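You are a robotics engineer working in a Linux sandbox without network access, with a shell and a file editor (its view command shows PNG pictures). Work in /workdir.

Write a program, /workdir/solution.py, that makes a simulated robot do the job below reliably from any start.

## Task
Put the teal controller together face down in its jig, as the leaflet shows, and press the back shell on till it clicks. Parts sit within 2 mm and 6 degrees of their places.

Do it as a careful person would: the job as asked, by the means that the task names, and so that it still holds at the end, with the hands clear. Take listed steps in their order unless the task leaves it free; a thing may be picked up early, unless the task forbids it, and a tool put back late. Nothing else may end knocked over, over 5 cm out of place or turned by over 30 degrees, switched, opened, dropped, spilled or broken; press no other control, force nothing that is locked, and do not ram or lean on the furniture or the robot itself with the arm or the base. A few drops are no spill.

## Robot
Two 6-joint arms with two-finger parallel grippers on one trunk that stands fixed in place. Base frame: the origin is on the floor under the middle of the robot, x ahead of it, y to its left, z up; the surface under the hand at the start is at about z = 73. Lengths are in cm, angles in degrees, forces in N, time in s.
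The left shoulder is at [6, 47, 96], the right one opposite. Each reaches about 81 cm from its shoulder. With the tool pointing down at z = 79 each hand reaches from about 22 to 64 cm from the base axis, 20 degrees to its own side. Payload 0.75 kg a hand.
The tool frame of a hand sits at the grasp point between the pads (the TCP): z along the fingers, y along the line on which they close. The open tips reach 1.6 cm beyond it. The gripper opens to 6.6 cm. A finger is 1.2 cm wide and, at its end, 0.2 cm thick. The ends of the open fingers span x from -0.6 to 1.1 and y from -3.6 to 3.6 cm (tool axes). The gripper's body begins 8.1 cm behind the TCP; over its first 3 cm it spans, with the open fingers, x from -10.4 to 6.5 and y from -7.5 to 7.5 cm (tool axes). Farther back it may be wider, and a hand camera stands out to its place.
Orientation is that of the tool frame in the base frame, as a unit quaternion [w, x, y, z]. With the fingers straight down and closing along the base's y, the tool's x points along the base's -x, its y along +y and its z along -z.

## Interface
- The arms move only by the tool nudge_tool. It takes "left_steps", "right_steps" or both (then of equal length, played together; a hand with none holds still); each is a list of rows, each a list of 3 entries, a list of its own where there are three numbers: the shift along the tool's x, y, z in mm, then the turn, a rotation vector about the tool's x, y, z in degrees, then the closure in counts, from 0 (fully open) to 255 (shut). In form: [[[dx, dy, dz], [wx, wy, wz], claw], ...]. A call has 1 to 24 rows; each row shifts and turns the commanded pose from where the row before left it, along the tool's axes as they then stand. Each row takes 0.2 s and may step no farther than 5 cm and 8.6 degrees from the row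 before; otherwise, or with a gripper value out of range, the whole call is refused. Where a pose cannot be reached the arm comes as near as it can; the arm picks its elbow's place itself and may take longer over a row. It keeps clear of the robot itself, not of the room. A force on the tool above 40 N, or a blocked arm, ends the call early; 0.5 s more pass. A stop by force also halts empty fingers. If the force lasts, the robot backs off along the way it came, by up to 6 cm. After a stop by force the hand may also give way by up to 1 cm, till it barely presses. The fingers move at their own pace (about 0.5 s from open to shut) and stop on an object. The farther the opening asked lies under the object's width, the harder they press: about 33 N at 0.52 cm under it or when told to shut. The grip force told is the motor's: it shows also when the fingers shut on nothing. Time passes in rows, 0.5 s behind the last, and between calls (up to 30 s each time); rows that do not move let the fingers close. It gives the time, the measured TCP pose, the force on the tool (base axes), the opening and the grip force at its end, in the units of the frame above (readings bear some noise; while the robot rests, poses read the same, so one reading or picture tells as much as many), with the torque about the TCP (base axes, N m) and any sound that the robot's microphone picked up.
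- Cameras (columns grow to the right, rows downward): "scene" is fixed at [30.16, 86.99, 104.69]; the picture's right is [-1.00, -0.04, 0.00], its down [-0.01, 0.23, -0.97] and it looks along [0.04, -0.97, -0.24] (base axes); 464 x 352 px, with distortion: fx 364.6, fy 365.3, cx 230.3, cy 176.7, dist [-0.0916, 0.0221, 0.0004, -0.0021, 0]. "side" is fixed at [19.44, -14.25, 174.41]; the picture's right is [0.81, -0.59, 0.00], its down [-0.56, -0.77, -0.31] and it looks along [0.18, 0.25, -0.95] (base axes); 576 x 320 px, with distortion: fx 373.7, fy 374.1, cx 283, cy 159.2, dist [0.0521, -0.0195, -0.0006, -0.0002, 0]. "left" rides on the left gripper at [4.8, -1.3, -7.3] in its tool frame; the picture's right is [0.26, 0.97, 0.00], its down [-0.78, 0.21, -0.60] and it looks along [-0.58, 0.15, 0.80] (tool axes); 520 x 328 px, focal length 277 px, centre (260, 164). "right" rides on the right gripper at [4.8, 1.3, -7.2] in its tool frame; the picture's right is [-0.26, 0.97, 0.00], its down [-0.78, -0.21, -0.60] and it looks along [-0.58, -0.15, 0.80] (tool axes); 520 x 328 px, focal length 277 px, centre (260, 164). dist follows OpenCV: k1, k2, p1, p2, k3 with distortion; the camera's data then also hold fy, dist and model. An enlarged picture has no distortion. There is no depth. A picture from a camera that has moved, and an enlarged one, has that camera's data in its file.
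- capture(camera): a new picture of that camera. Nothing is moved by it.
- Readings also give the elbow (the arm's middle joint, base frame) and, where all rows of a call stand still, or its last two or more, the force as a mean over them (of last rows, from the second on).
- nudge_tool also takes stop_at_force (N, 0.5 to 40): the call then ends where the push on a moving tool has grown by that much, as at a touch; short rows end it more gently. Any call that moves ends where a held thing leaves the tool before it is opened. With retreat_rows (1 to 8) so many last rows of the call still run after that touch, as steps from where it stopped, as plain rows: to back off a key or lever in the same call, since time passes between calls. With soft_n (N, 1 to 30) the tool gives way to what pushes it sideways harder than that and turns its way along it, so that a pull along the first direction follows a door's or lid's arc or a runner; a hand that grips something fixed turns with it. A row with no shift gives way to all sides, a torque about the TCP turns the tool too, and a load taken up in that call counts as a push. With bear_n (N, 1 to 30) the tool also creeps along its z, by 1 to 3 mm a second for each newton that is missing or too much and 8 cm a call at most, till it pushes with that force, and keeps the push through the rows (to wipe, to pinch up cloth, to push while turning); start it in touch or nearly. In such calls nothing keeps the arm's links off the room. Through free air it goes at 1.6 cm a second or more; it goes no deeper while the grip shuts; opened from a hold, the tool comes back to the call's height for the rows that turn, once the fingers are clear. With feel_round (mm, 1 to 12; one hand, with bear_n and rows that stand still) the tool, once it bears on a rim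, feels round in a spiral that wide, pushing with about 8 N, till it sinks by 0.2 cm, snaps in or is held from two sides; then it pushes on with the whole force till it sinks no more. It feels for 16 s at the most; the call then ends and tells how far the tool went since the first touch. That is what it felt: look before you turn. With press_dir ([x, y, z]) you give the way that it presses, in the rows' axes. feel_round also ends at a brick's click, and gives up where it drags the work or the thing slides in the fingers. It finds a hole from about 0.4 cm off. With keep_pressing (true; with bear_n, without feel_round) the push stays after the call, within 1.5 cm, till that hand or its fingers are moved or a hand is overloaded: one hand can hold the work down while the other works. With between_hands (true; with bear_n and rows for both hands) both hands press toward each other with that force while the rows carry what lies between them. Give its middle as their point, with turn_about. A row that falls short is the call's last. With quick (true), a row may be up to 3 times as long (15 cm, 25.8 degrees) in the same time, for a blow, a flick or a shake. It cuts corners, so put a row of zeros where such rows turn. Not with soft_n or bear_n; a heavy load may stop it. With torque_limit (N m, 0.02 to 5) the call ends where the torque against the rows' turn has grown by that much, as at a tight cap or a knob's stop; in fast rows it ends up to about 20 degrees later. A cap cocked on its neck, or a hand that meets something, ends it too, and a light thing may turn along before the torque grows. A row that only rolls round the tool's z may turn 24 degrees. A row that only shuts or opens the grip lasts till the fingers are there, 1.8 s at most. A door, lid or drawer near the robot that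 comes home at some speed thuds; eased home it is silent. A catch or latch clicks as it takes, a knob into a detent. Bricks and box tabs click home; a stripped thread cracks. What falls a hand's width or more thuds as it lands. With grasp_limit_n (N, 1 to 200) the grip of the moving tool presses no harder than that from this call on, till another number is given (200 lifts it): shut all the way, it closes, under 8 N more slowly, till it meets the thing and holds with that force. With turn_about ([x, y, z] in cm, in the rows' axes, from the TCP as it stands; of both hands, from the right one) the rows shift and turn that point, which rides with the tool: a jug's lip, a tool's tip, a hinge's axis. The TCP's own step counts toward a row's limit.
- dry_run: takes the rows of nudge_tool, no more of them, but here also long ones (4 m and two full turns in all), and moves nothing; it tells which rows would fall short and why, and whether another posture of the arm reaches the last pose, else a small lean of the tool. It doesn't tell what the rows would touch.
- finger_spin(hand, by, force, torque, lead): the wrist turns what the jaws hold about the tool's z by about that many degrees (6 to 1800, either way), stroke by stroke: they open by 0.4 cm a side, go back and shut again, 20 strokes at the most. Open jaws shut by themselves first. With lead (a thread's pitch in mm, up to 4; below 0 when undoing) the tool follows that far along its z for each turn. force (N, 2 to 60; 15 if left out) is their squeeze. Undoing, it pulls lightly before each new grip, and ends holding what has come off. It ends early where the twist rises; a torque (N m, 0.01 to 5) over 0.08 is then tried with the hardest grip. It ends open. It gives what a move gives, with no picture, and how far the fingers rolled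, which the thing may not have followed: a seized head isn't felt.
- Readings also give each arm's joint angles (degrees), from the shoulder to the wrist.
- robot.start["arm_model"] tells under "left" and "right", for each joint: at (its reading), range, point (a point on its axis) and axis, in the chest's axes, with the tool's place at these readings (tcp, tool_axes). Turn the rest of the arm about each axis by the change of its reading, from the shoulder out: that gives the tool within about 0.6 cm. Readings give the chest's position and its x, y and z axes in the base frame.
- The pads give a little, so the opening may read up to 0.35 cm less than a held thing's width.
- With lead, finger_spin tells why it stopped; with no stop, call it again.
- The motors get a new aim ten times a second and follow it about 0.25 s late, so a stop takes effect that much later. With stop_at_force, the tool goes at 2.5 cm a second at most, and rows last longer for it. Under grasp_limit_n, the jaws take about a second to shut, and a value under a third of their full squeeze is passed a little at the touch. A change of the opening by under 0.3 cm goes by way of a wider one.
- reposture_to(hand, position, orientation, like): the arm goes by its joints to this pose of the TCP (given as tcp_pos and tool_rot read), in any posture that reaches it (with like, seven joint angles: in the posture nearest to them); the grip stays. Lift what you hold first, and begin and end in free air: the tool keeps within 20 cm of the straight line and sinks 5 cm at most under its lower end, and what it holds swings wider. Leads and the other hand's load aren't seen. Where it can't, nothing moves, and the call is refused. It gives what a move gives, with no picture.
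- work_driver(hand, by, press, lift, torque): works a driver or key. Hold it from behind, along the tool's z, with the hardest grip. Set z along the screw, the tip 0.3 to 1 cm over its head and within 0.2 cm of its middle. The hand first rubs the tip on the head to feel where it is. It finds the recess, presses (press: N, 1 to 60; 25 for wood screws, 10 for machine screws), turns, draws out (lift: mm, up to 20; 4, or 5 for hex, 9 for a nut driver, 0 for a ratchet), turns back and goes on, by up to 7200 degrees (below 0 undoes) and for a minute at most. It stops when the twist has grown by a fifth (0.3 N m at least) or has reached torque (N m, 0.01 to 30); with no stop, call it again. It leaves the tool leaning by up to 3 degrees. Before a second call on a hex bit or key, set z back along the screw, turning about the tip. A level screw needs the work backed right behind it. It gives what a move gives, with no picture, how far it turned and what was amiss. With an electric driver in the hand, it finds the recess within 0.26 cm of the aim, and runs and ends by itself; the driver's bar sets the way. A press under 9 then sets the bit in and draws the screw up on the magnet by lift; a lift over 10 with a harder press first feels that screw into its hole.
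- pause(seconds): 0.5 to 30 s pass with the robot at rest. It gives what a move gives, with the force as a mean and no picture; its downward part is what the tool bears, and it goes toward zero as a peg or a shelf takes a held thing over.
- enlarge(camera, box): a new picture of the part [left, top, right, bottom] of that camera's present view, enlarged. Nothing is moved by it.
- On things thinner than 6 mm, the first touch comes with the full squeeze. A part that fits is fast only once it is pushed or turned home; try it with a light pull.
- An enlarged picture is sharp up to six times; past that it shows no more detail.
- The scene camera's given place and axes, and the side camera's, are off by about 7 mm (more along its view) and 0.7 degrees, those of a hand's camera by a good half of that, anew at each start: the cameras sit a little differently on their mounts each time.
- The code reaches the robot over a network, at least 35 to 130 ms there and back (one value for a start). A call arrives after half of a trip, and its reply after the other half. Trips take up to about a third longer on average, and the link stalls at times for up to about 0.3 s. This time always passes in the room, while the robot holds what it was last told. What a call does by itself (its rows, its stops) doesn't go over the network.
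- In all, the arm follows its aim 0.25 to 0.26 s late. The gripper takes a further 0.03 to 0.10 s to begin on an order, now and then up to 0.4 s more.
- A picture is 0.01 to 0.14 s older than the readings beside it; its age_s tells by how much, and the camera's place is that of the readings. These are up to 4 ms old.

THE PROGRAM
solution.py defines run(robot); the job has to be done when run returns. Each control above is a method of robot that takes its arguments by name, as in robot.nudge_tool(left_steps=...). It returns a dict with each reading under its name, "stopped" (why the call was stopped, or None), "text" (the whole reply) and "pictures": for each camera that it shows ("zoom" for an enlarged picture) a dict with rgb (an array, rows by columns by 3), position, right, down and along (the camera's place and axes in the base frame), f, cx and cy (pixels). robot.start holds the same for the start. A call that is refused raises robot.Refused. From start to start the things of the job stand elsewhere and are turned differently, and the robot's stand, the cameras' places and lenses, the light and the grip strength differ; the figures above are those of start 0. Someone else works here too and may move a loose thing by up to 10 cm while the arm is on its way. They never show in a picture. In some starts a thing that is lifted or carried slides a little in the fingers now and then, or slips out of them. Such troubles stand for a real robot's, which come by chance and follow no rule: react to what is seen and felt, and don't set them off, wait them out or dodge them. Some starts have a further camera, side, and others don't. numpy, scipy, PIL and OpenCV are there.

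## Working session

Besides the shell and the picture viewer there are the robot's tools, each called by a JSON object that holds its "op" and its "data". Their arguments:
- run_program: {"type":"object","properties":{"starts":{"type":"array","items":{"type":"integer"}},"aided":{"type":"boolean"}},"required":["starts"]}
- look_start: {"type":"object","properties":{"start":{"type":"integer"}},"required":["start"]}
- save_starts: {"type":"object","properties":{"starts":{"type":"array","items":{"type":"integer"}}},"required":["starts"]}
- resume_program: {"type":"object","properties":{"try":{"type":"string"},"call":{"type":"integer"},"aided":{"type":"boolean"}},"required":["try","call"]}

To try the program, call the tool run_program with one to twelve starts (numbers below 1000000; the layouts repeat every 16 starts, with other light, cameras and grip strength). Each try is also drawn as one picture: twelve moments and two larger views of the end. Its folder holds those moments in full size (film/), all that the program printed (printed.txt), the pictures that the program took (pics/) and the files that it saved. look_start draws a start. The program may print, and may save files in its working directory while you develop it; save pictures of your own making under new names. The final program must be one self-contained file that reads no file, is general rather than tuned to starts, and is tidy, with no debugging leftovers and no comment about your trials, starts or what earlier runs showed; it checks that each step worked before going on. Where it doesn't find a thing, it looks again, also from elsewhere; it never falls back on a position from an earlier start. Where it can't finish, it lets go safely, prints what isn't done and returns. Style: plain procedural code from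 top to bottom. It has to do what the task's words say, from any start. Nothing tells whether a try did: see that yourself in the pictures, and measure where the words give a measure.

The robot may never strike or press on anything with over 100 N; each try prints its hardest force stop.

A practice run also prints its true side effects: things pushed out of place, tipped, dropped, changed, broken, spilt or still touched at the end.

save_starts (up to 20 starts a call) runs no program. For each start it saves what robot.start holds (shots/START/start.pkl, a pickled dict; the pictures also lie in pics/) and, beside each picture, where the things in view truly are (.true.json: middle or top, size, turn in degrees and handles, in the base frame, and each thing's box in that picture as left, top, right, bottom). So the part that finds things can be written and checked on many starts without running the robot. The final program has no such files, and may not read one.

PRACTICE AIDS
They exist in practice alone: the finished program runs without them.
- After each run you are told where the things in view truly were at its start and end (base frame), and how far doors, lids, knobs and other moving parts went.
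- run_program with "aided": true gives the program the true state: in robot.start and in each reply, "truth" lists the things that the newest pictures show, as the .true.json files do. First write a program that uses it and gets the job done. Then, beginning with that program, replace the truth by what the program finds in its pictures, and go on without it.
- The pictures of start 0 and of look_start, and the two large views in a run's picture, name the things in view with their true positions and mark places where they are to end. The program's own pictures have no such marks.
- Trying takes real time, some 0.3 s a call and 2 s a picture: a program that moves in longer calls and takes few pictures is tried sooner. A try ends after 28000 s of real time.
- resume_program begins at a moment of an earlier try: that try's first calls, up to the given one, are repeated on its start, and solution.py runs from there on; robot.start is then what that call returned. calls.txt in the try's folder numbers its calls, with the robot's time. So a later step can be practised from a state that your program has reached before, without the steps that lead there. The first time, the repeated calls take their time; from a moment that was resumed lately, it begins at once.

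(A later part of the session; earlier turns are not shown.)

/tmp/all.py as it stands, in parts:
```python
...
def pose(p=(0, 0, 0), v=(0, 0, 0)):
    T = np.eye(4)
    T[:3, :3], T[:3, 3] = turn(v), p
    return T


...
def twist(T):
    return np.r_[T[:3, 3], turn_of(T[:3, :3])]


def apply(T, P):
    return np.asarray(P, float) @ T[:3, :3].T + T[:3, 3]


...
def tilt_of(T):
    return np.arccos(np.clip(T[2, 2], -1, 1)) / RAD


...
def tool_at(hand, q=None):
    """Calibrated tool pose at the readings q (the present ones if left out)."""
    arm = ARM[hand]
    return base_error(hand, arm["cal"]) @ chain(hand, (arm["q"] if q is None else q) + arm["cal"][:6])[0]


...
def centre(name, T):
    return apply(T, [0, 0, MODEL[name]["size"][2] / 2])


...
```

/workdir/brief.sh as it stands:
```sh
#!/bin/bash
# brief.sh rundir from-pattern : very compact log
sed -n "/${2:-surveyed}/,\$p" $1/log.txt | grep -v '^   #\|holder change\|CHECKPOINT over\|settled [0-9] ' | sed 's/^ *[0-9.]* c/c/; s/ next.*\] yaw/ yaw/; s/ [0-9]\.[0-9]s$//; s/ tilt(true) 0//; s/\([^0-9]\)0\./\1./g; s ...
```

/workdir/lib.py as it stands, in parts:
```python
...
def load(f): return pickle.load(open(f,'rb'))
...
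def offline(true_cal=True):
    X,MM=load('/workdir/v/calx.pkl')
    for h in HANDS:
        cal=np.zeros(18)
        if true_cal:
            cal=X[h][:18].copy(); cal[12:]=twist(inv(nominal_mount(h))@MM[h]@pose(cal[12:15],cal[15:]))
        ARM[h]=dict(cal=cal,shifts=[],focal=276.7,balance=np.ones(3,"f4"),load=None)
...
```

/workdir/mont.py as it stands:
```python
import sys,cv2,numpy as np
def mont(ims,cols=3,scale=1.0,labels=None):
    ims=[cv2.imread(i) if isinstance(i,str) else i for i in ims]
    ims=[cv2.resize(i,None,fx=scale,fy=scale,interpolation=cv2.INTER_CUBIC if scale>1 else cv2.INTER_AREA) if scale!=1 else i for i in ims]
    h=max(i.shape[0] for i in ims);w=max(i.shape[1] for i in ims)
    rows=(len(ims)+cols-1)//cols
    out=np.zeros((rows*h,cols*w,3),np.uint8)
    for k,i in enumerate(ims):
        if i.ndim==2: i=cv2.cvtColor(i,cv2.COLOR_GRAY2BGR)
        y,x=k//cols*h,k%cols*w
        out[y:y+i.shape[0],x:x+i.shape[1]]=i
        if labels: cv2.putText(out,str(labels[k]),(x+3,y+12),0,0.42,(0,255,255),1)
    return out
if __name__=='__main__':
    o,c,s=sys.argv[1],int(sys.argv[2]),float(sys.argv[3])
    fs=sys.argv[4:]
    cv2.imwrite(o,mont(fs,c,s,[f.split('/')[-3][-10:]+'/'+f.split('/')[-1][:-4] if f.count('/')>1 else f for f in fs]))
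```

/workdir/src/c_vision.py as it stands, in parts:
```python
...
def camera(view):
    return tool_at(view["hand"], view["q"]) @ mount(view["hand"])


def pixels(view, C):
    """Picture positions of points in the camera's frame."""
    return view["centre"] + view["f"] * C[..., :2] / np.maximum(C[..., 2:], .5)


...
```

```bash
cd /workdir; ./brief.sh runs/031_start38 "done battery" 150 | head -60
```

```text
c508 CHECKPOINT done battery
c508 PLAN motor 6.0 right lean 15 1.4 [36.38 .7]
c513 #122 motor r r1.5 q .85 s .85 p .01 sh 1.00 yaw .4 z .04
c516 #123 motor r r.6 q .84 s .84 p -.03 sh 1.00 yaw .6 z .02
c517 #124 motor r r.6 q .81 s .84 p -.01 sh 1.00 yaw .6 z .02
c518 PLAN motor 6.0 right lean 15 1.4 [36.38 .7]
c520 #125 motor r r1.5 q .85 s .85 p .00 sh 1.00 yaw .4 z .10
c521 #126 motor r r1.5 q .85 s .85 p .00 sh 1.00 yaw .4 z .09
c523 candidate motor [45.07 -10.64 73.6]
c524 #127 motor r r1.5 q .87 s .87 p .00 sh 1.00 yaw .4 z .28
c525 #128 motor r r1.5 q .87 s .87 p .00 sh 1.00 yaw .5 z .28
c525 candidate motor [34.35 2. 73.6]
c526 #129 motor r r1.5 q .57 s .53 p .27 sh 1.00 yaw 17.7 z -.62
c527 #130 motor r r1.5 q .71 s .70 p .31 sh 1.00 yaw -163.5 z -1.10
c527 PLAN motor 2.5 left lean 30 2.6
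c532 #131 motor l r1.5 q .72 s .66 p .41 sh 1.00 yaw -163.2 z -.47
c533 #132 motor l r1.5 q .76 s .70 p .75 sh 1.00 yaw 23.5 z -.43
c533 lies otherwise [1.8 -.88 .26 67.87 -44.97 -157.1]
c533 PLAN motor 4.2 left lean 30 1.4
c535 #133 motor l r1.5 q .67 s .67 p -.08 sh 1.00 yaw 18.1 z -.12
c536 #134 motor l r1.5 q .74 s .68 p .58 sh 1.00 yaw 16.7 z .13
c536 lies otherwise [-2.16 -.22 .29 -10.58 53.9 -5.6]
c536 PLAN motor 6.0 right lean 15 1.4 [37.4 -1.3]
c539 #135 motor r r1.5 q .78 s .70 p .57 sh 1.00 yaw 19.1 z .17
c540 #136 motor r r1.5 q .83 s .75 p .58 sh 1.00 yaw -163.3 z -.07
c540 lies otherwise [.64 .14 .22 6.89 .94 -179.8]
c540 PLAN motor 2.0 left lean 30 1.4
c543 #137 motor l r1.5 q .69 s .67 p .16 sh 1.00 yaw -163.1 z -.11
c544 #138 motor l r1.5 q .69 s .70 p .10 sh 1.00 yaw 17.4 z .43
c546 candidate motor [33.89 2.45 73.6]
c547 #139 motor l r1.5 q .63 s .63 p .00 sh 1.00 yaw 17.1 z .80
c548 #140 motor l r1.5 q .72 s .71 p .26 sh 1.00 yaw -162.1 z 1.14
c548 PLAN motor 6.0 left lean 15 1.4 [34.38 .68]
c550 #141 motor l r1.5 q .68 s .65 p .22 sh 1.00 yaw -159.1 z .10
c551 #142 motor l r1.5 q .66 s .66 p .01 sh 1.00 yaw 17.2 z -.03
c553 candidate motor [32.54 7.2 73.6]
c554 #143 motor l r1.5 q .50 s .41 p .92 sh 1.00 yaw 106.9 z .37
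c555 #144 motor l r1.5 q .49 s .40 p .98 sh 1.00 yaw 107.0 z -.61
c555 candidate motor [29.1 1.39 73.]
c556 #145 motor l r1.5 q .52 s .43 p .84 sh 1.00 yaw -72.8 z -.23
c557 #146 motor l r1.5 q .70 s .64 p .75 sh 1.00 yaw 107.0 z .05
c557 PLAN motor 3.0 left lean 30 2.6
c559 #147 motor l r1.5 q .59 s .50 p .64 sh 1.00 yaw 99.4 z -.11
c560 #148 motor l r1.5 q .63 s .60 p .44 sh 1.00 yaw 107.1 z -.21
c562 candidate motor [32.36 4.21 73.6]
c563 #149 motor l r1.5 q .64 s .55 p 1.00 sh 1.00 yaw 107.5 z -.04
c564 #150 motor l r1.5 q .69 s .63 p .62 sh 1.00 yaw -165.8 z .40
c564 candidate motor [32.36 11.41 73.6]
c565 #151 motor l r1.5 q .61 s .52 p 1.00 sh 1.00 yaw 107.1 z -.35
c566 #152 motor l r1.5 q .57 s .51 p 1.00 sh 1.00 yaw 106.8 z -.65
c566 candidate motor [32.36 12.85 73.6]
c567 #153 motor l r1.5 q .57 s .48 p .99 sh 1.00 yaw 107.2 z -.00
c568 #154 motor l r1.5 q .59 s .50 p .97 sh 1.00 yaw 107.3 z .36
c570 candidate motor [23.38 6.61 73.]
c571 #155 motor l r1.5 q .79 s .77 p .12 sh 1.00 yaw 104.9 z -.16
c572 #156 motor l r1.5 q .77 s .76 p .07 sh 1.00 yaw 104.8 z .46
c572 PLAN motor 2.0 left lean 30 1.4
c575 #157 motor l r1.5 q .53 s .44 p .69 sh 1.00 yaw 95.8 z .20
c576 #158 motor l r1.5 q .76 s .67 p .90 sh .85 yaw 62.1 z .22
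c576 lies otherwise [.72 -1.2 .68 -21.33 -. 36.94]
```

```bash
cd /workdir; python3 mont.py v/a.png 3 0.8 runs/031_start38/o/{122,123,127,130,134,155}.jpg
```

```text
(no output)
```

View /workdir/v/a.png

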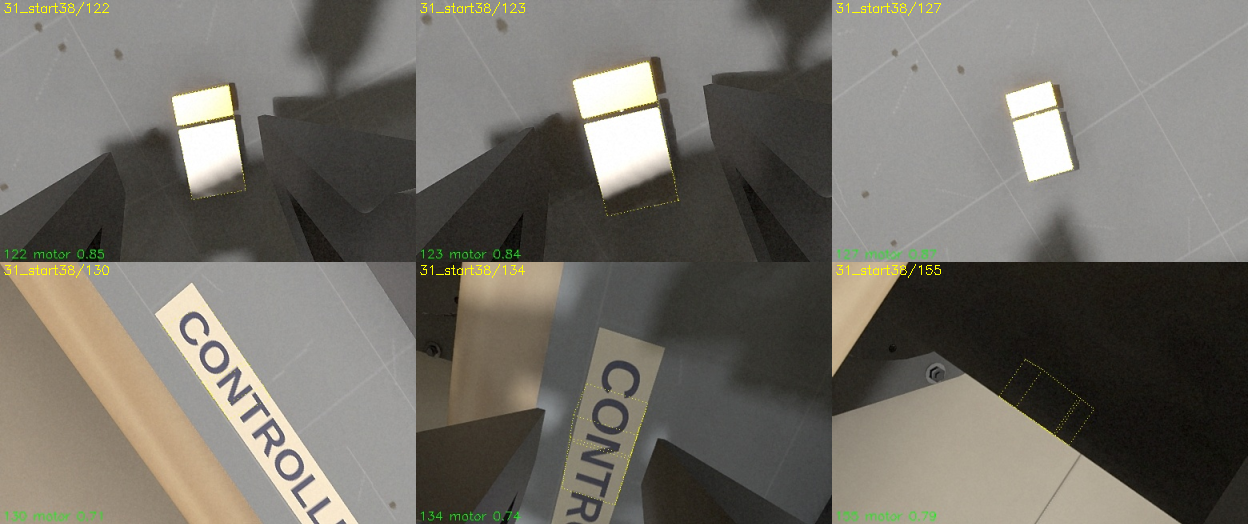

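```bash
cd /workdir; ./brief.sh runs/031_start44 "done orange" 150 | head -70; ./brief.sh runs/031_start47 "done yellow" 150 | head -30
```

```text
c209 CHECKPOINT done orange
c209 PLAN white .0 left lean 10 1.4
c212 #52 white l r1.5 q .94 s .85 p 1.00 sh 1.00 yaw -.0 z -.09
c215 #53 white l r.6 q .84 s .80 p .24 sh 1.00 yaw -.0 z -.06
c216 #54 white l r.6 q .85 s .81 p .43 sh 1.00 yaw .0 z .08
c220 shut 1.22 22.3 grip error [.06 . -.03 -.02 -.15 -2.03]
c222 #55 white l r.3 q .57 s .57 p -.53 sh .58 yaw -90.7 tilt 28.6 
c223 #56 white l r1.2 q .57 s .52 p .67 sh .67 yaw -117.8 tilt 42.8 
c226 PLAN white .1 left lean 15 1.4
c228 #57 white l r1.5 q .73 s .64 p 1.00 sh 1.00 yaw -.0 z -.27
c229 #58 white l r1.5 q .92 s .83 p 1.00 sh 1.00 yaw -.0 z -.12
c229 lies otherwise [-.66 .05 .41 1.05 29.29 .33]
c229 PLAN white .0 left lean 10 1.4
c231 #59 white l r1.5 q .92 s .83 p 1.00 sh 1.00 yaw .0 z -.06
c234 #60 white l r.6 q .89 s .80 p .61 sh 1.00 yaw -.0 z -.05
c237 shut 1.22 25.6 grip error [-.12 . .02 -.21 -.11 1.36]
c239 #61 white l r.3 q .66 s .66 p -.62 sh .57 yaw -96.6 tilt 1.9 
c240 #62 white l r1.2 q .60 s .55 p .72 sh .86 yaw -82.3 tilt 22.2 
c240 held change [.2 .08 -.14 1.05 -2.13 -3.91] o 1.22
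c243 #63 white l r.3 q .79 s .70 p .70 sh .59 yaw -175.2 tilt 2.0 
c244 #64 white l r1.2 q .79 s .83 p .04 sh .54 yaw 174.7 tilt 6.9 
c244 held change [.15 -.03 -.04 -.81 -7.19 -9.06] o 1.22
c245 #65 jig l r2.0 q .91 s .82 p .97 sh .61 yaw -101.0 tilt .3 
c245 jig change [-.02 -.03 .08 -.22 -.17 -.21]
c249 #66 seat change [-.01 .03 .01 .2 -.07 -.21] s .80 sh .33
c255 before [. -.09 .28]
c256 after [-.13 .07 -.32] [-1. .9 2.]
c257 #67 seat change [.03 -.02 -.02 -. -.01 -.4] s .79 sh .33
c257 s at [-.11 .12 -.31]
c257 down [-.11 .12 -.31] [-1. .9 2.]
c261 #68 under [.03 -.01 -.11 -.08 .33 -.17] s .82 sh .98
c262 #69 white l r.4 q .73 s .64 p .81 sh .72 yaw .0 tilt(true) 40 z -.47
c262 SEATED white [-.11 -.1 . -.13 .58 1.18] -.01 [74.7, 76.6] 40
c264 #70 under [-.03 .05 .04 .51 -.42 -.24] s .82 sh .98
c265 #71 white l r.4 q .83 s .78 p 1.00 sh .91 yaw -.0 tilt(true) 40 z .47
c265 SEATED white [-.7 .05 -.01 -31.7 25.42 4.49] .91 [74.7, 76.6] 40
c265 PLAN white 2.3 left lean 25 1.4
c268 #72 white l r1.5 q .95 s .86 p 1.00 sh 1.00 yaw -.0 tilt(true) 40 z .42
c271 #73 white l r.6 q .90 s .81 p 1.00 sh 1.00 yaw -.0 tilt(true) 40 z .38
c287 settled 16 [.16 -.73 -.38 .67 .53 -.03]
c288 STOPPED stopped in row 1 (left hand): the held thing left the tool; the commanded pose is now the measured one
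c289 PLAN white 1.9 left lean 30 1.4
c291 #74 white l r1.5 q .76 s .76 p -.22 sh .95 yaw .0 tilt(true) 42 z .34
c292 #75 white l r1.5 q .85 s .79 p 1.00 sh .99 yaw -.0 tilt(true) 42 z .59
c292 lies otherwise [-.91 .67 .39 36.76 24.86 21.13]
c292 PLAN white .1 left lean 10 1.4
c294 #76 white l r1.5 q .94 s .85 p 1.00 sh 1.00 yaw .0 tilt(true) 42 z .61
c298 #77 white l r.6 q .91 s .82 p 1.00 sh 1.00 yaw .0 tilt(true) 42 z .80
c309 DEVIATE left aim [57.25 57.41 73.36 -54.7 57.6 104.24] q [58.43 53.85 72.1 -57. 57.68 106.22] []
c310 DEVIATE left aim [57.2 57.73 73.3 -54.47 57.86 103.94] q [58.47 53.95 72. -57.1 57.8 106.23] []
c311 DEVIATE left aim [57.14 58.01 73.31 -54.24 58.06 103.65] q [58.47 53.96 71.97 -57.02 57.85 105.91] []
c312 DEVIATE left aim [57.07 58.25 73.28 -54.02 58.18 103.46] q [58.53 54.17 71.62 -56.97 58.32 105.6] []
c314 DEVIATE left aim [56.88 58.45 74.08 -53.99 57.65 103.77] q [58.34 53.63 72.49 -56.93 57.28 105.87] []
c315 DEVIATE left aim [56.84 58.71 74.1 -53.95 57.76 103.64] q [58.43 53.8 72.31 -57.07 57.58 106.01] []
c316 DEVIATE left aim [56.79 59.01 74.06 -53.69 57.98 103.43] q [58.43 53.82 72.3 -57.11 57.6 106.] []
c317 DEVIATE left aim [56.73 59.25 74.05 -53.54 58.07 103.31] q [58.49 53.86 72.28 -57.18 57.79 106.03] []
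c318 DEVIATE left aim [56.66 59.49 74.03 -53.38 58.1 103.2] q [58.49 53.91 72.21 -57.19 57.82 106.13] []
c318 unsettled
c318 PLAN white 1.6 left lean 20 1.4
c320 #78 white l r1.5 q .77 s .68 p 1.00 sh .56 yaw -.0 tilt(true) 7 z .52
c321 #79 white l r1.5 q .69 s .63 p 1.00 sh .50 yaw -.0 tilt(true) 7 z 1.16
c323 candidate white [47.46 9.09 75.45]
c324 #80 white l r1.5 q .96 s .87 p 1.00 sh 1.00 yaw .0 tilt(true) 1 z 1.20
c324 PLAN white .0 left lean 10 1.4
c328 #81 white l r1.5 q .75 s .66 p 1.00 sh .72 yaw .0 tilt(true) 1 z 1.01
c329 #82 white l r1.5 q .78 s .72 p 1.00 sh .63 yaw -.0 tilt(true) 1 z 1.35
c331 candidate white [44.48 11.24 73.98]
c332 #83 white l r1.5 q .96 s .87 p 1.00 sh 1.00 yaw -.0 tilt(true) 2 z .03
c332 PLAN white .0 left lean 10 1.4
c334 #84 white l r1.5 q .94 s .85 p 1.00 sh 1.00 yaw .0 tilt(true) 2 z .01
c281 CHECKPOINT done yellow
c281 PLAN sheet 2.2 right lean 35 4.4
c285 #72 sheet r r1.5 q .96 s .87 p 1.00 sh .79 yaw .7 z .06
c288 #73 sheet r r.6 q .95 s .86 p 1.00 sh .72 yaw .7 z .04
c293 shut 4.37 14.7 grip error [-.04 . -.04 .62 .21 -.38]
c295 #74 sheet r r.3 q .96 s .87 p 1.00 sh .59 yaw -93.0 tilt 4.0 
c295 held change [-.07 -. .17 3.28 -.07 .29] o 4.37
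c296 STOP
c297 STOP
c298 STOP
c299 STOP
c300 STOP
c301 STOP
c302 STOP
c303 STOP
c304 STOP
c305 STOP
c306 STOP
c307 STOP
c308 STOP
c309 STOP
c310 STOP
c311 STOP
c312 STOP
c313 STOP
c314 STOP
c315 STOP
c316 STOP
c317 STOP
c318 STOP
```

```bash
cd /workdir; python3 mont.py v/a.png 4 0.72 runs/031_start44/o/{053,055,056,061,062,063,064,069,071,073,077,084}.jpg
```

```text
(no output)
```

View /workdir/v/a.png

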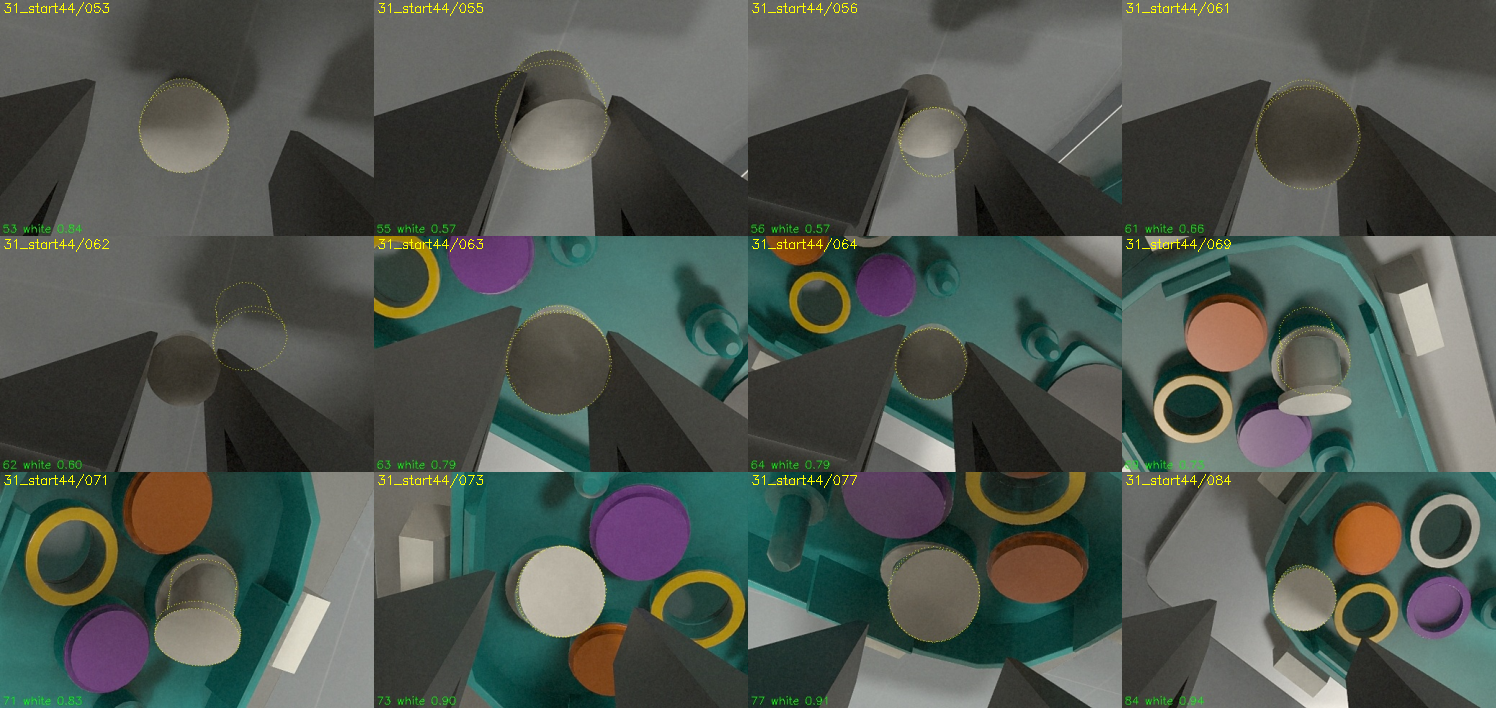

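```bash
cd /workdir; grep -h "SEATED board\|SEATED sheet" runs/03[01]*/log.txt | cut -c8-120; ./brief.sh runs/031_start45 "done orange" 120 | head -48;  python3 mont.py v/a.png 4 0.72 runs/031_start34/o/{113,114,115,117,119,122}.jpg runs/031_start45/o/{057,058,059,060,062,063}.jpg
```

```text
c296 SEATED sheet [-0.07 -0.02  0.   -0.02 -0.12 -0.21] 0.04 [75.5, 76.0] 0
c326 SEATED board [ 0.07  0.02 -0.    1.04  0.33  0.04] 0.15 [76.0, 76.5] 0
c366 SEATED sheet [ 0.06 -0.09 -0.   -0.65 -0.34  0.08] 0.13 [75.5, 76.0] 0
c432 SEATED sheet [-0.04 -0.04 -0.    0.19  0.18  0.28] 0.11 [75.5, 76.0] 0
c497 SEATED board [-0.04 -0.09  0.   -0.18  0.19 -0.02] 0.17 [76.0, 76.5] 1
c577 SEATED sheet [ 0.07  0.05  0.   -0.35 -0.34  0.08] 0.07 [75.5, 76.0] 0
c607 SEATED board [ 0.02  0.02 -0.    0.09 -0.39 -0.22] 0.18 [76.0, 76.5] 0
c391 SEATED sheet [ 0.04 -0.09  0.   -0.91 -0.41  0.1 ] 0.13 [75.5, 76.0] 0
c423 SEATED board [-0.09 -0.    0.   -0.92 -0.23  0.09] 0.15 [76.0, 76.5] 0
c337 SEATED sheet [-0.06 -0.14  0.   -1.75 -0.08 -0.12] 0.17 [75.5, 76.0] 0
c382 SEATED board [-0.11 -0.09  0.   -1.4  -0.23  0.78] 0.16 [76.0, 76.5] 0
c391 SEATED sheet [ 0.03 -0.    0.   -0.71 -0.02  0.36] 0.11 [75.5, 76.0] 0
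c452 SEATED board [ 0.08 -0.06  0.   -0.67  0.22  0.1 ] 0.14 [76.0, 76.5] 0
c404 SEATED sheet [-0.   -0.08  0.   -1.02 -0.24  0.58] 0.11 [75.5, 76.0] 0
c436 SEATED board [ 0.02 -0.09  0.   -0.41 -0.13 -0.07] 0.15 [76.0, 76.5] 1
c386 SEATED sheet [ 0.04 -0.04 -0.   -0.03 -0.12 -0.53] 0.11 [75.5, 76.0] 0
c426 SEATED board [-0.01  0.07 -0.    0.76 -0.29 -0.36] 0.13 [76.0, 76.5] 1
c248 CHECKPOINT done orange
c248 PLAN white 4.6 right lean 40 1.4
c250 #55 white r r1.5 q .94 s .85 p 1.00 sh 1.00 yaw -.0 z .08
c255 #56 white r r.6 q .92 s .83 p 1.00 sh 1.00 yaw -.0 z .02
c259 shut 1.22 22.9 grip error [-. . -.06 .38 .15 4.05]
c261 #57 white r r.3 q .91 s .82 p .75 sh .55 yaw -105.5 tilt 2.2 
c261 held change [-.16 -.02 .09 -.78 2.01 -4.58] o 1.22
c265 #58 white r r.3 q .86 s .77 p 1.00 sh .55 yaw -179.1 tilt .3 
c265 held change [.01 -.02 .14 .12 .88 .82] o 1.22
c266 #59 jig r r2.0 q .91 s .82 p .91 sh .58 yaw -89.7 tilt .4 
c266 jig change [-.02 -.01 .02 -.01 -.32 .06]
c270 #60 seat change [.03 -.03 .07 .07 .01 -.11] s .81 sh .27
c271 before [.04 .04 .19]
c272 after [.03 .07 .01] [-3.3 -2.7 5.1]
c273 rubbed [.04 .08 -.2] [-1. -2. 2.3]
c275 #61 seat change [.05 -.02 -.02 .36 .3 -.4] s .83 sh .26
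c280 before [.07 .11 .34]
c281 after [.02 .12 .] [.6 1.1 2.6]
c282 rubbed [.03 .15 -.17] [-2.5 -2.7 3.5]
c284 #62 seat change [-.01 -.01 .04 .24 .11 -.01] s .81 sh .26
c293 before [.2 .08 .31]
c294 after [.16 -.05 .09] [-1.7 -2.8 5.]
c295 rubbed [.01 .01 .03] [-3.4 -4.1 3.6]
c297 #63 seat change [.01 .02 .01 .15 .01 .08] s .83 sh .27
c297 before [-. .1 .38]
c298 after [-.07 -.05 .06] [-.7 -1.6 4.4]
c299 rubbed [-.03 .06 .02] [.7 .2 3.7]
c301 #64 seat change [-.02 -. -.01 .06 .04 .12] s .84 sh .26
c304 before [.02 .11 .21]
c305 after [.05 -.02 .06] [-4.1 -4.5 4.3]
c306 rubbed [.02 .08 -.03] [-3.7 -4.9 4.]
c308 #65 seat change [-.01 . -.02 -.2 .02 .06] s .82 sh .26
c309 before [.06 .05 .42]
c310 after [.07 -.09 .06] [-7.2 -7.6 6.2]
c311 rubbed [.08 .06 .03] [1. 1.4 3.4]
c315 #66 white r r.3 q .80 s .71 p 1.00 sh .52 yaw 177.0 tilt 1.7 
c316 #67 white r r1.2 q .86 s .81 p 1.00 sh .80 yaw -170.3 tilt 2.3 
c316 held change [-1.57 -1.93 -2.61 -2.13 -1.73 9.62] o 1.22
c317 #68 jig r r2.0 q .87 s .78 p .89 sh .56 yaw -90.0 tilt .4 
c317 jig change [-.02 .03 . -.18 -.01 -.08]
c321 #69 seat change [-.02 .01 -.01 -.1 .12 .08] s .78 sh .35
c326 before [.11 .04 .32]
c327 after [-.03 .05 -.07] [-2.2 -2.1 1.1]
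c328 rubbed [-.08 -.08 -.48] [.1 -.6 1.3]
c329 #70 seat change [.02 .02 . .04 .04 .09] s .78 sh .36
c329 s at [-.08 -.04 -.5]
c329 down [-.08 -.04 -.5] [.1 -.6 1.3]
c333 #71 under [-.07 .03 -.03 .41 .1 .08] s .82 sh .81
```

View /workdir/v/a.png

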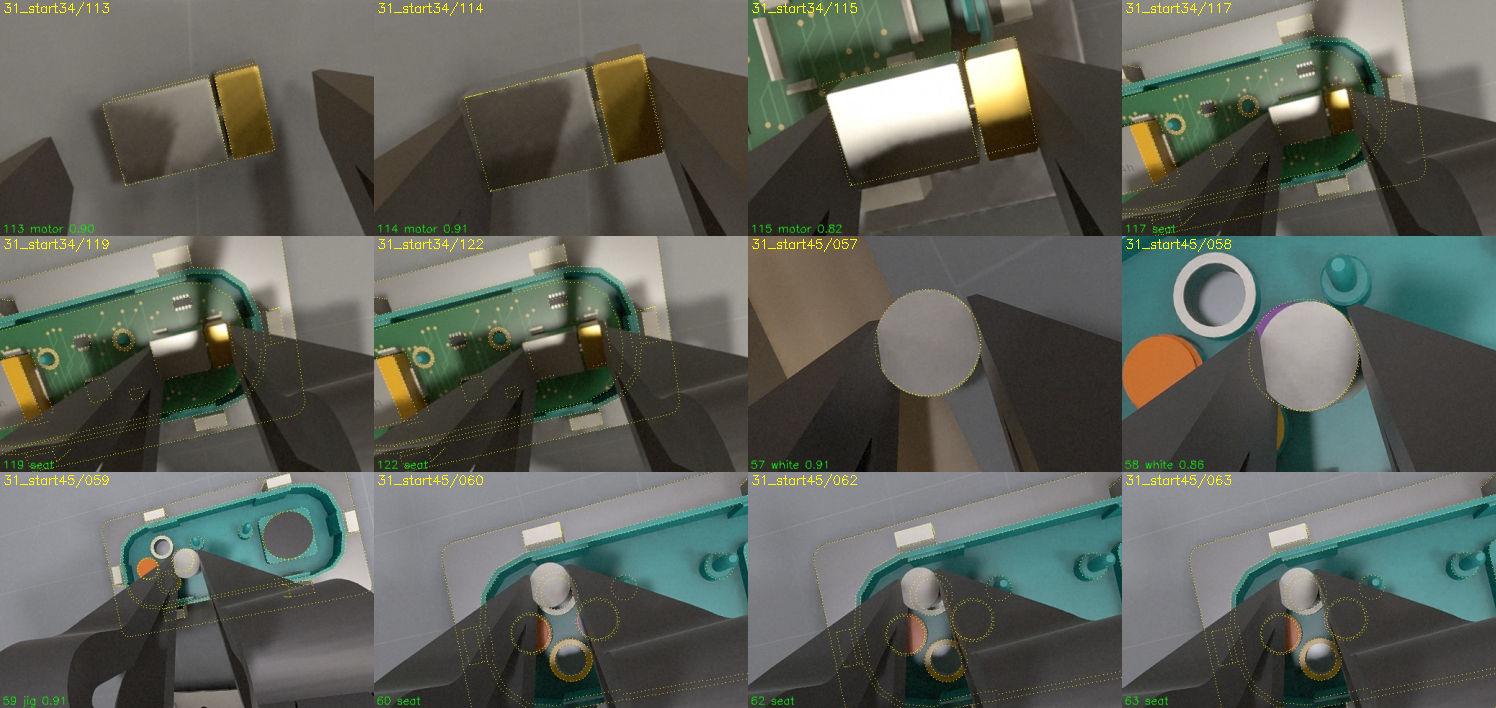

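```bash
cd /workdir; cat lib.py | head -40; cat > an2.py <<'E'
from lib import *
import sys,glob,pickle
for d in sys.argv[1:]:
    out=[]; last={}
    for f in sorted(glob.glob(d+'/o/*.pkl')):
        r=pickle.load(open(f,'rb'))
        if 'name' not in r or not r['found'] or not r['truth']: continue
        n=r['name']; h=r['view']['hand']; t=r['truth']; x=r['found'][0]
        sk=apply(x['pose'],MODEL[n]['skin']); mid=(sk.min(0)+sk.max(0))/2
        e=np.r_[centre(n,x['pose'])[:2]-t['centre'][:2],mid[2]-np.mean(t['foot_top_z'])]
        if r['held'][h][0]!=n: last[n]=e; continue
        out.append('%s#%s t%.0f/%d z%+.2f q%.2f'%(n[:3],f[-7:-4],tilt_of(x['pose']),t['tilt'],e[2]-last[n][2],x['quality']))
    print(d[5:],'; '.join(o for o in out))
E
python3 an2.py runs/031_start{34,44,45,35}
```

```text
import glob,pickle,json,time,os,sys
for _f in sorted(glob.glob('/workdir/src/[a-y]_*.py')): exec(compile(open(_f).read(),_f,'exec'))
from mont import mont
def log(*a): pass
def checkpoint(a): pass
def trace(*a): pass
def shown(*a): pass
np.set_printoptions(precision=2,suppress=True,linewidth=200)
TRUE={'controller jig':'jig','front shell':'front','main board':'board','rubber key sheet':'sheet','back shell':'back','pouch battery':'battery','vibration motor':'motor','direction key':'key',
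 **{c+' pad button':c for c in RINGS}}
def load(f): return pickle.load(open(f,'rb'))
def true_pose(t): return flat(t['centre'][0],t['centre'][1],t['foot_top_z'][0],t['yaw'])
def truth(s):
    T={}
    for f in glob.glob(f'/workdir/shots/{s}/pics/*.true.json'):
        for t in json.load(open(f))['things']:
            if t['name'] in TRUE: T[TRUE[t['name']]]=true_pose(t)
    return T
def draw(view,items,scale=1,dim=True):
    im=np.clip(view['image'],0,255).astype('u1')[...,::-1].copy()
    if dim: im[view['free']==0]=(im[view['free']==0]*.6+[0,0,50]).astype('u1')
    im=cv2.resize(im,None,fx=scale,fy=scale,interpolation=cv2.INTER_CUBIC)
    for m,T,col in items:
        m=MODEL[m] if isinstance(m,str) else m
        P,_=edge_points(m,inv(T)[:3,3],max(4*norm(T[:3,3])/view['f']/scale,.02))
        for u in pixels(view,apply(T,P))*scale:
            if 0<=u[0]<im.shape[1] and 0<=u[1]<im.shape[0]: im[int(u[1]),int(u[0])]=col
    return im
def offline(true_cal=True):
    X,MM=load('/workdir/v/calx.pkl')
    for h in HANDS:
        cal=np.zeros(18)
        if true_cal:
            cal=X[h][:18].copy(); cal[12:]=twist(inv(nominal_mount(h))@MM[h]@pose(cal[12:15],cal[15:]))
        ARM[h]=dict(cal=cal,shifts=[],focal=276.7,balance=np.ones(3,"f4"),load=None)
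def old_view(f):
    d=load(f); take_readings(d['read'])
    h=min(HANDS,key=lambda h:norm(d['position']-np.array(d['read'][h+'_tcp_pos'])))
    v=dict(hand=h,q=ARM[h]['q'].copy(),opening=ARM[h]['opening'],f=d['f'],centre=np.array([d['cx'],d['cy']]),image=np.array(d['rgb'],np.float32))
    v['free']=unhidden(v); return v
031_start34 fro#018 t0/0 z-0.00 q0.93; fro#019 t0/1 z+0.01 q0.92; fro#022 t1/1 z-0.01 q0.85; fro#023 t1/1 z-0.09 q0.85; key#031 t1/1 z+0.06 q0.86; key#032 t1/1 z+0.06 q0.89; key#035 t1/0 z+0.05 q0.86; key#036 t0/1 z-0.02 q0.88; pur#044 t0/5 z-0.03 q0.87; pur#045 t1/5 z+0.01 q0.91; ora#052 t8/0 z-0.19 q0.84; ora#053 t1/9 z-0.22 q0.85; whi#061 t2/3 z-0.03 q0.88; whi#062 t1/3 z-0.09 q0.89; yel#074 t79/81 z-0.30 q0.83; yel#075 t90/92 z-0.38 q0.84; yel#078 t78/80 z+0.01 q0.86; yel#079 t0/2 z-0.06 q0.80; she#087 t0/0 z-0.01 q0.94; she#088 t1/0 z-0.03 q0.94; boa#096 t0/1 z+0.00 q0.92; boa#097 t1/1 z-0.07 q0.88; bat#105 t1/0 z-0.04 q0.93; bat#106 t2/1 z-0.03 q0.95; mot#114 t9/0 z-0.18 q0.91; mot#115 t6/10 z+0.03 q0.82; mot#123 t0/9 z+0.62 q0.83; mot#127 t5/13 z-0.66 q0.89; mot#130 t2/18 z-0.88 q0.90; mot#133 t1/20 z-0.97 q0.88; mot#136 t1/21 z-0.81 q0.91; mot#219 t21/103 z-1.06 q0.85; mot#220 t5/87 z-1.03 q0.72; mot#221 t13/87 z-1.01 q0.78
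031_start44 fro#015 t1/1 z-0.04 q0.95; fro#016 t1/1 z-0.01 q0.94; key#027 t1/1 z+0.03 q0.86; key#028 t1/1 z+0.09 q0.88; pur#036 t2/4 z-0.02 q0.82; pur#037 t1/3 z-0.04 q0.91; ora#045 t1/4 z-0.05 q0.90; ora#046 t1/4 z-0.12 q0.91; whi#055 t29/1 z+0.33 q0.57; whi#056 t43/1 z+0.01 q0.57; whi#061 t2/5 z-0.28 q0.66; whi#062 t22/5 z-0.33 q0.60; whi#063 t2/6 z-0.12 q0.79; whi#064 t7/5 z-0.25 q0.79; whi#086 t2/16 z-0.64 q0.70; whi#087 t12/16 z-1.13 q0.60; whi#088 t3/15 z-0.68 q0.70; whi#089 t16/15 z-0.15 q0.77
031_start45 fro#015 t0/0 z+0.05 q0.93; fro#016 t1/0 z-0.06 q0.95; fro#019 t0/0 z-0.02 q0.94; fro#020 t1/1 z+0.01 q0.94; key#030 t21/22 z+0.03 q0.90; key#031 t2/2 z+0.01 q0.89; pur#039 t1/3 z-0.02 q0.91; pur#040 t1/3 z-0.04 q0.91; ora#048 t2/3 z-0.06 q0.91; ora#049 t2/2 z+0.01 q0.90; whi#057 t2/3 z-0.01 q0.91; whi#058 t0/13 z+0.15 q0.86; whi#066 t2/13 z-0.10 q0.80; whi#067 t2/13 z-2.46 q0.86
031_start35 fro#015 t0/1 z-0.02 q0.95; fro#016 t1/0 z-0.06 q0.95; fro#019 t1/0 z+0.02 q0.92; fro#020 t1/1 z-0.05 q0.91; key#033 t30/29 z+0.11 q0.85; key#034 t1/1 z+0.05 q0.82; pur#042 t1/3 z+0.01 q0.93; pur#043 t1/2 z-0.04 q0.93; ora#051 t1/2 z-0.02 q0.91; ora#052 t1/1 z-0.04 q0.89; whi#060 t0/11 z-0.03 q0.90; whi#061 t1/11 z-0.05 q0.92; yel#068 t8/2 z-0.02 q0.76; yel#069 t11/2 z+0.02 q0.76; yel#070 t1/6 z-0.08 q0.87; she#078 t4/4 z-0.05 q0.94; she#079 t1/1 z-0.01 q0.91; boa#087 t0/0 z-0.03 q0.92; boa#091 t2/2 z-0.04 q0.90; boa#092 t2/2 z-0.15 q0.90; bat#100 t2/0 z-0.04 q0.94; bat#101 t1/1 z+0.03 q0.94; bat#104 t2/4 z-0.03 q0.94; bat#107 t2/4 z-0.04 q0.94; bat#110 t1/2 z-0.05 q0.94; bat#113 t1/1 z+0.04 q0.91; bat#114 t3/3 z+0.02 q0.95; mot#122 t5/0 z-0.05 q0.89; mot#123 t6/6 z+0.09 q0.93; bac#131 t0/1 z-0.05 q0.93; bac#132 t3/4 z+0.06 q0.92
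```

```bash
cd /workdir; cat > an3.py <<'E'
from lib import *
import sys,glob,pickle
# slides seen in the tool's frame, at the pinch
offline()
for d in sys.argv[1:]:
    out=[]
    for f in sorted(glob.glob(d+'/o/*.pkl')):
        r=pickle.load(open(f,'rb'))
        if 'name' not in r or not r['found']: continue
        n=r['name']; h=r['view']['hand']
        if r['held'][h][0]!=n: continue
        ARM[h]['cal']=r['cal'][h]; x=r['found'][0]
        H=inv(tool_at(h,r['view']['q']))@x['pose']; c=twist(pose(-np.array(PINCH))@H@inv(r['held'][h][1])@pose(PINCH))
        if (norm(c[:3])>.17 or abs(c[4])>3) and x['quality']>.75: out.append('%s#%s %.2f %.2f %.2f / %.0f %.0f %.0f'%(n[:3],f[-7:-4],*c))
    print(d[5:],'; '.join(o for o in out))
E
python3 an3.py runs/03[01]_* | sed 's/\([ -]\)0\./\1./g'
```

```text
030_start17 key#027 .09 .00 -.20 / 4 1 21; bat#099 -.08 -.00 .28 / -0 -1 -0; mot#111 -.05 .05 .01 / -2 -4 -0
030_start18 key#033 .11 -.03 -.19 / 1 2 -0
030_start19 fro#019 -.24 -.01 -.12 / 0 0 -1; key#035 -.07 .03 -.35 / -1 1 -2; key#036 -.08 -.01 -.18 / -2 -3 -2; yel#072 -.20 -.02 -.08 / -0 0 1; she#082 -.20 -.02 -.07 / -0 -0 0
030_start22 key#024 .02 -.00 -.17 / -1 1 1; boa#104 -.00 .01 .12 / 2 -3 1; mot#129 .10 -.02 -.16 / -3 3 -1; mot#130 -.11 -.14 .15 / 8 -5 3; bac#142 .07 -.02 -.30 / -0 -0 -1
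030_start26 fro#026 -.00 -.00 .04 / -1 -4 0; key#041 -.08 -.02 -.16 / 3 -1 18; pur#057 -.19 .07 .11 / -2 1 3
030_start28 
030_start29 ora#078 .18 .01 -.02 / -2 2 1
030_start30 key#037 -.01 -.01 -.20 / -1 1 -17; key#041 -.08 .02 -.24 / 1 1 2; yel#118 .00 -.01 .01 / -9 -5 13
031_start34 pur#044 -.09 -.01 -.16 / 1 0 -0; yel#074 -.10 .04 .21 / 1 2 -1; mot#114 -.10 .00 .16 / -2 -8 -1; mot#115 .26 .00 -.22 / 6 1 3; mot#123 .24 .04 -.57 / -0 0 0; mot#127 -.74 -.07 .87 / 1 -2 -1; mot#219 -.81 -.11 1.03 / 2 -4 3; mot#221 .29 -.43 -.20 / -11 -6 -7
031_start35 yel#069 .03 -.01 -.02 / 5 9 -6; she#078 .17 -.02 -.10 / -3 0 -2; mot#122 -.05 -.06 -.03 / 2 -5 1; mot#123 .07 .05 -.09 / -2 5 -0; bac#132 .09 .08 -.03 / 2 -3 2
031_start38 pur#034 -.13 .05 .06 / 7 13 -0; yel#079 -.25 .03 .32 / 0 0 -7; yel#080 -.15 .02 .12 / 1 -7 5; boa#099 -.01 .00 .09 / 1 -3 0; boa#103 -.05 .01 .31 / 1 -4 0
031_start42 key#031 -.01 -.11 -.20 / -4 2 -44; yel#082 -.14 .03 -.18 / 2 2 -1
031_start44 whi#064 .00 .00 .06 / -1 -7 9; whi#089 .14 -.19 -.36 / -16 10 11
031_start45 key#031 .11 -.00 .29 / 3 0 -1; pur#039 .19 .01 -.03 / -1 0 4; whi#066 -.11 .00 .16 / -1 1 3; whi#067 -.29 -1.91 3.04 / 7 -2 -6
031_start46 whi#066 .11 .06 -.17 / -2 -0 4; bat#108 -.01 .02 .03 / -2 -3 -1
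031_start47 key#029 .08 -.02 -.14 / 4 4 1; she#074 .16 -.02 -.10 / -3 -0 -2
```

```bash
cd /workdir; sed -n 40,80p lib.py; cat > t30.py <<'E'
from lib import *
offline()
ims=[]
for d,k in [('031_start45',57),('031_start45',58),('031_start35',60),('031_start35',61),('031_start34',52),('031_start34',53),('031_start38',34),('031_start38',35)]:
    r=load(f'runs/{d}/o/{k:03d}.pkl'); im=r['view']['image'].astype('f4'); im=(255*(im/255)**.6).astype('u1')[...,::-1]
    v=r['view']; h=v['hand']; ARM[h]['cal']=r['cal'][h]; T=inv(camera(v))@r['found'][0]['pose']; u=pixels(v,apply(T,[0,0,1.0])).astype(int)
    im=cv2.copyMakeBorder(im,100,100,100,100,0)[u[1]-20:u[1]+220,u[0]-20:u[0]+220].copy(); im=cv2.resize(im,None,fx=1.5,fy=1.5,interpolation=cv2.INTER_CUBIC)
    e=inv(T)[:3,3]-[0,0,1.1]; cv2.putText(im,'%s %d off %.0f true %s'%(d[-2:],k,np.arccos(e[2]/norm(e))/RAD,r['truth']['tilt']),(2,14),0,.5,(0,255,0),1); ims.append(im)
cv2.imwrite('v/a.png',np.vstack([np.hstack(ims[:4]),np.hstack(ims[4:])]))
E
python3 t30.py
```

```text
    v['free']=unhidden(v); return v
def review(f):
    d=load(f); v=d['view']
    for h in HANDS:
        ARM.setdefault(h,dict(shifts=[],focal=276.7,balance=np.ones(3,'f4'),load=None))
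        ARM[h]['cal']=d['cal'][h]
        if 'bal' in d: ARM[h]['balance']=d['bal'][h]
        ARM[h]['load'],ARM[h]['held']=d.get('held',{}).get(h,(None,None))
    v['image']=v['image'].astype('f4'); v['free']=unhidden(v)
    MODEL['jig']=jig_model(); FITTED.clear(); FITTED['jig']=np.eye(4)
    for n,T in d.get('fitted',{}).items():
        if n!='jig': FITTED[n]=T; MODEL['jig']=joined(MODEL['jig'],MODEL[n],T)
    if ARM[v['hand']]['load'] not in (None,d.get('name')): hide_load(v)
    return d,v
```

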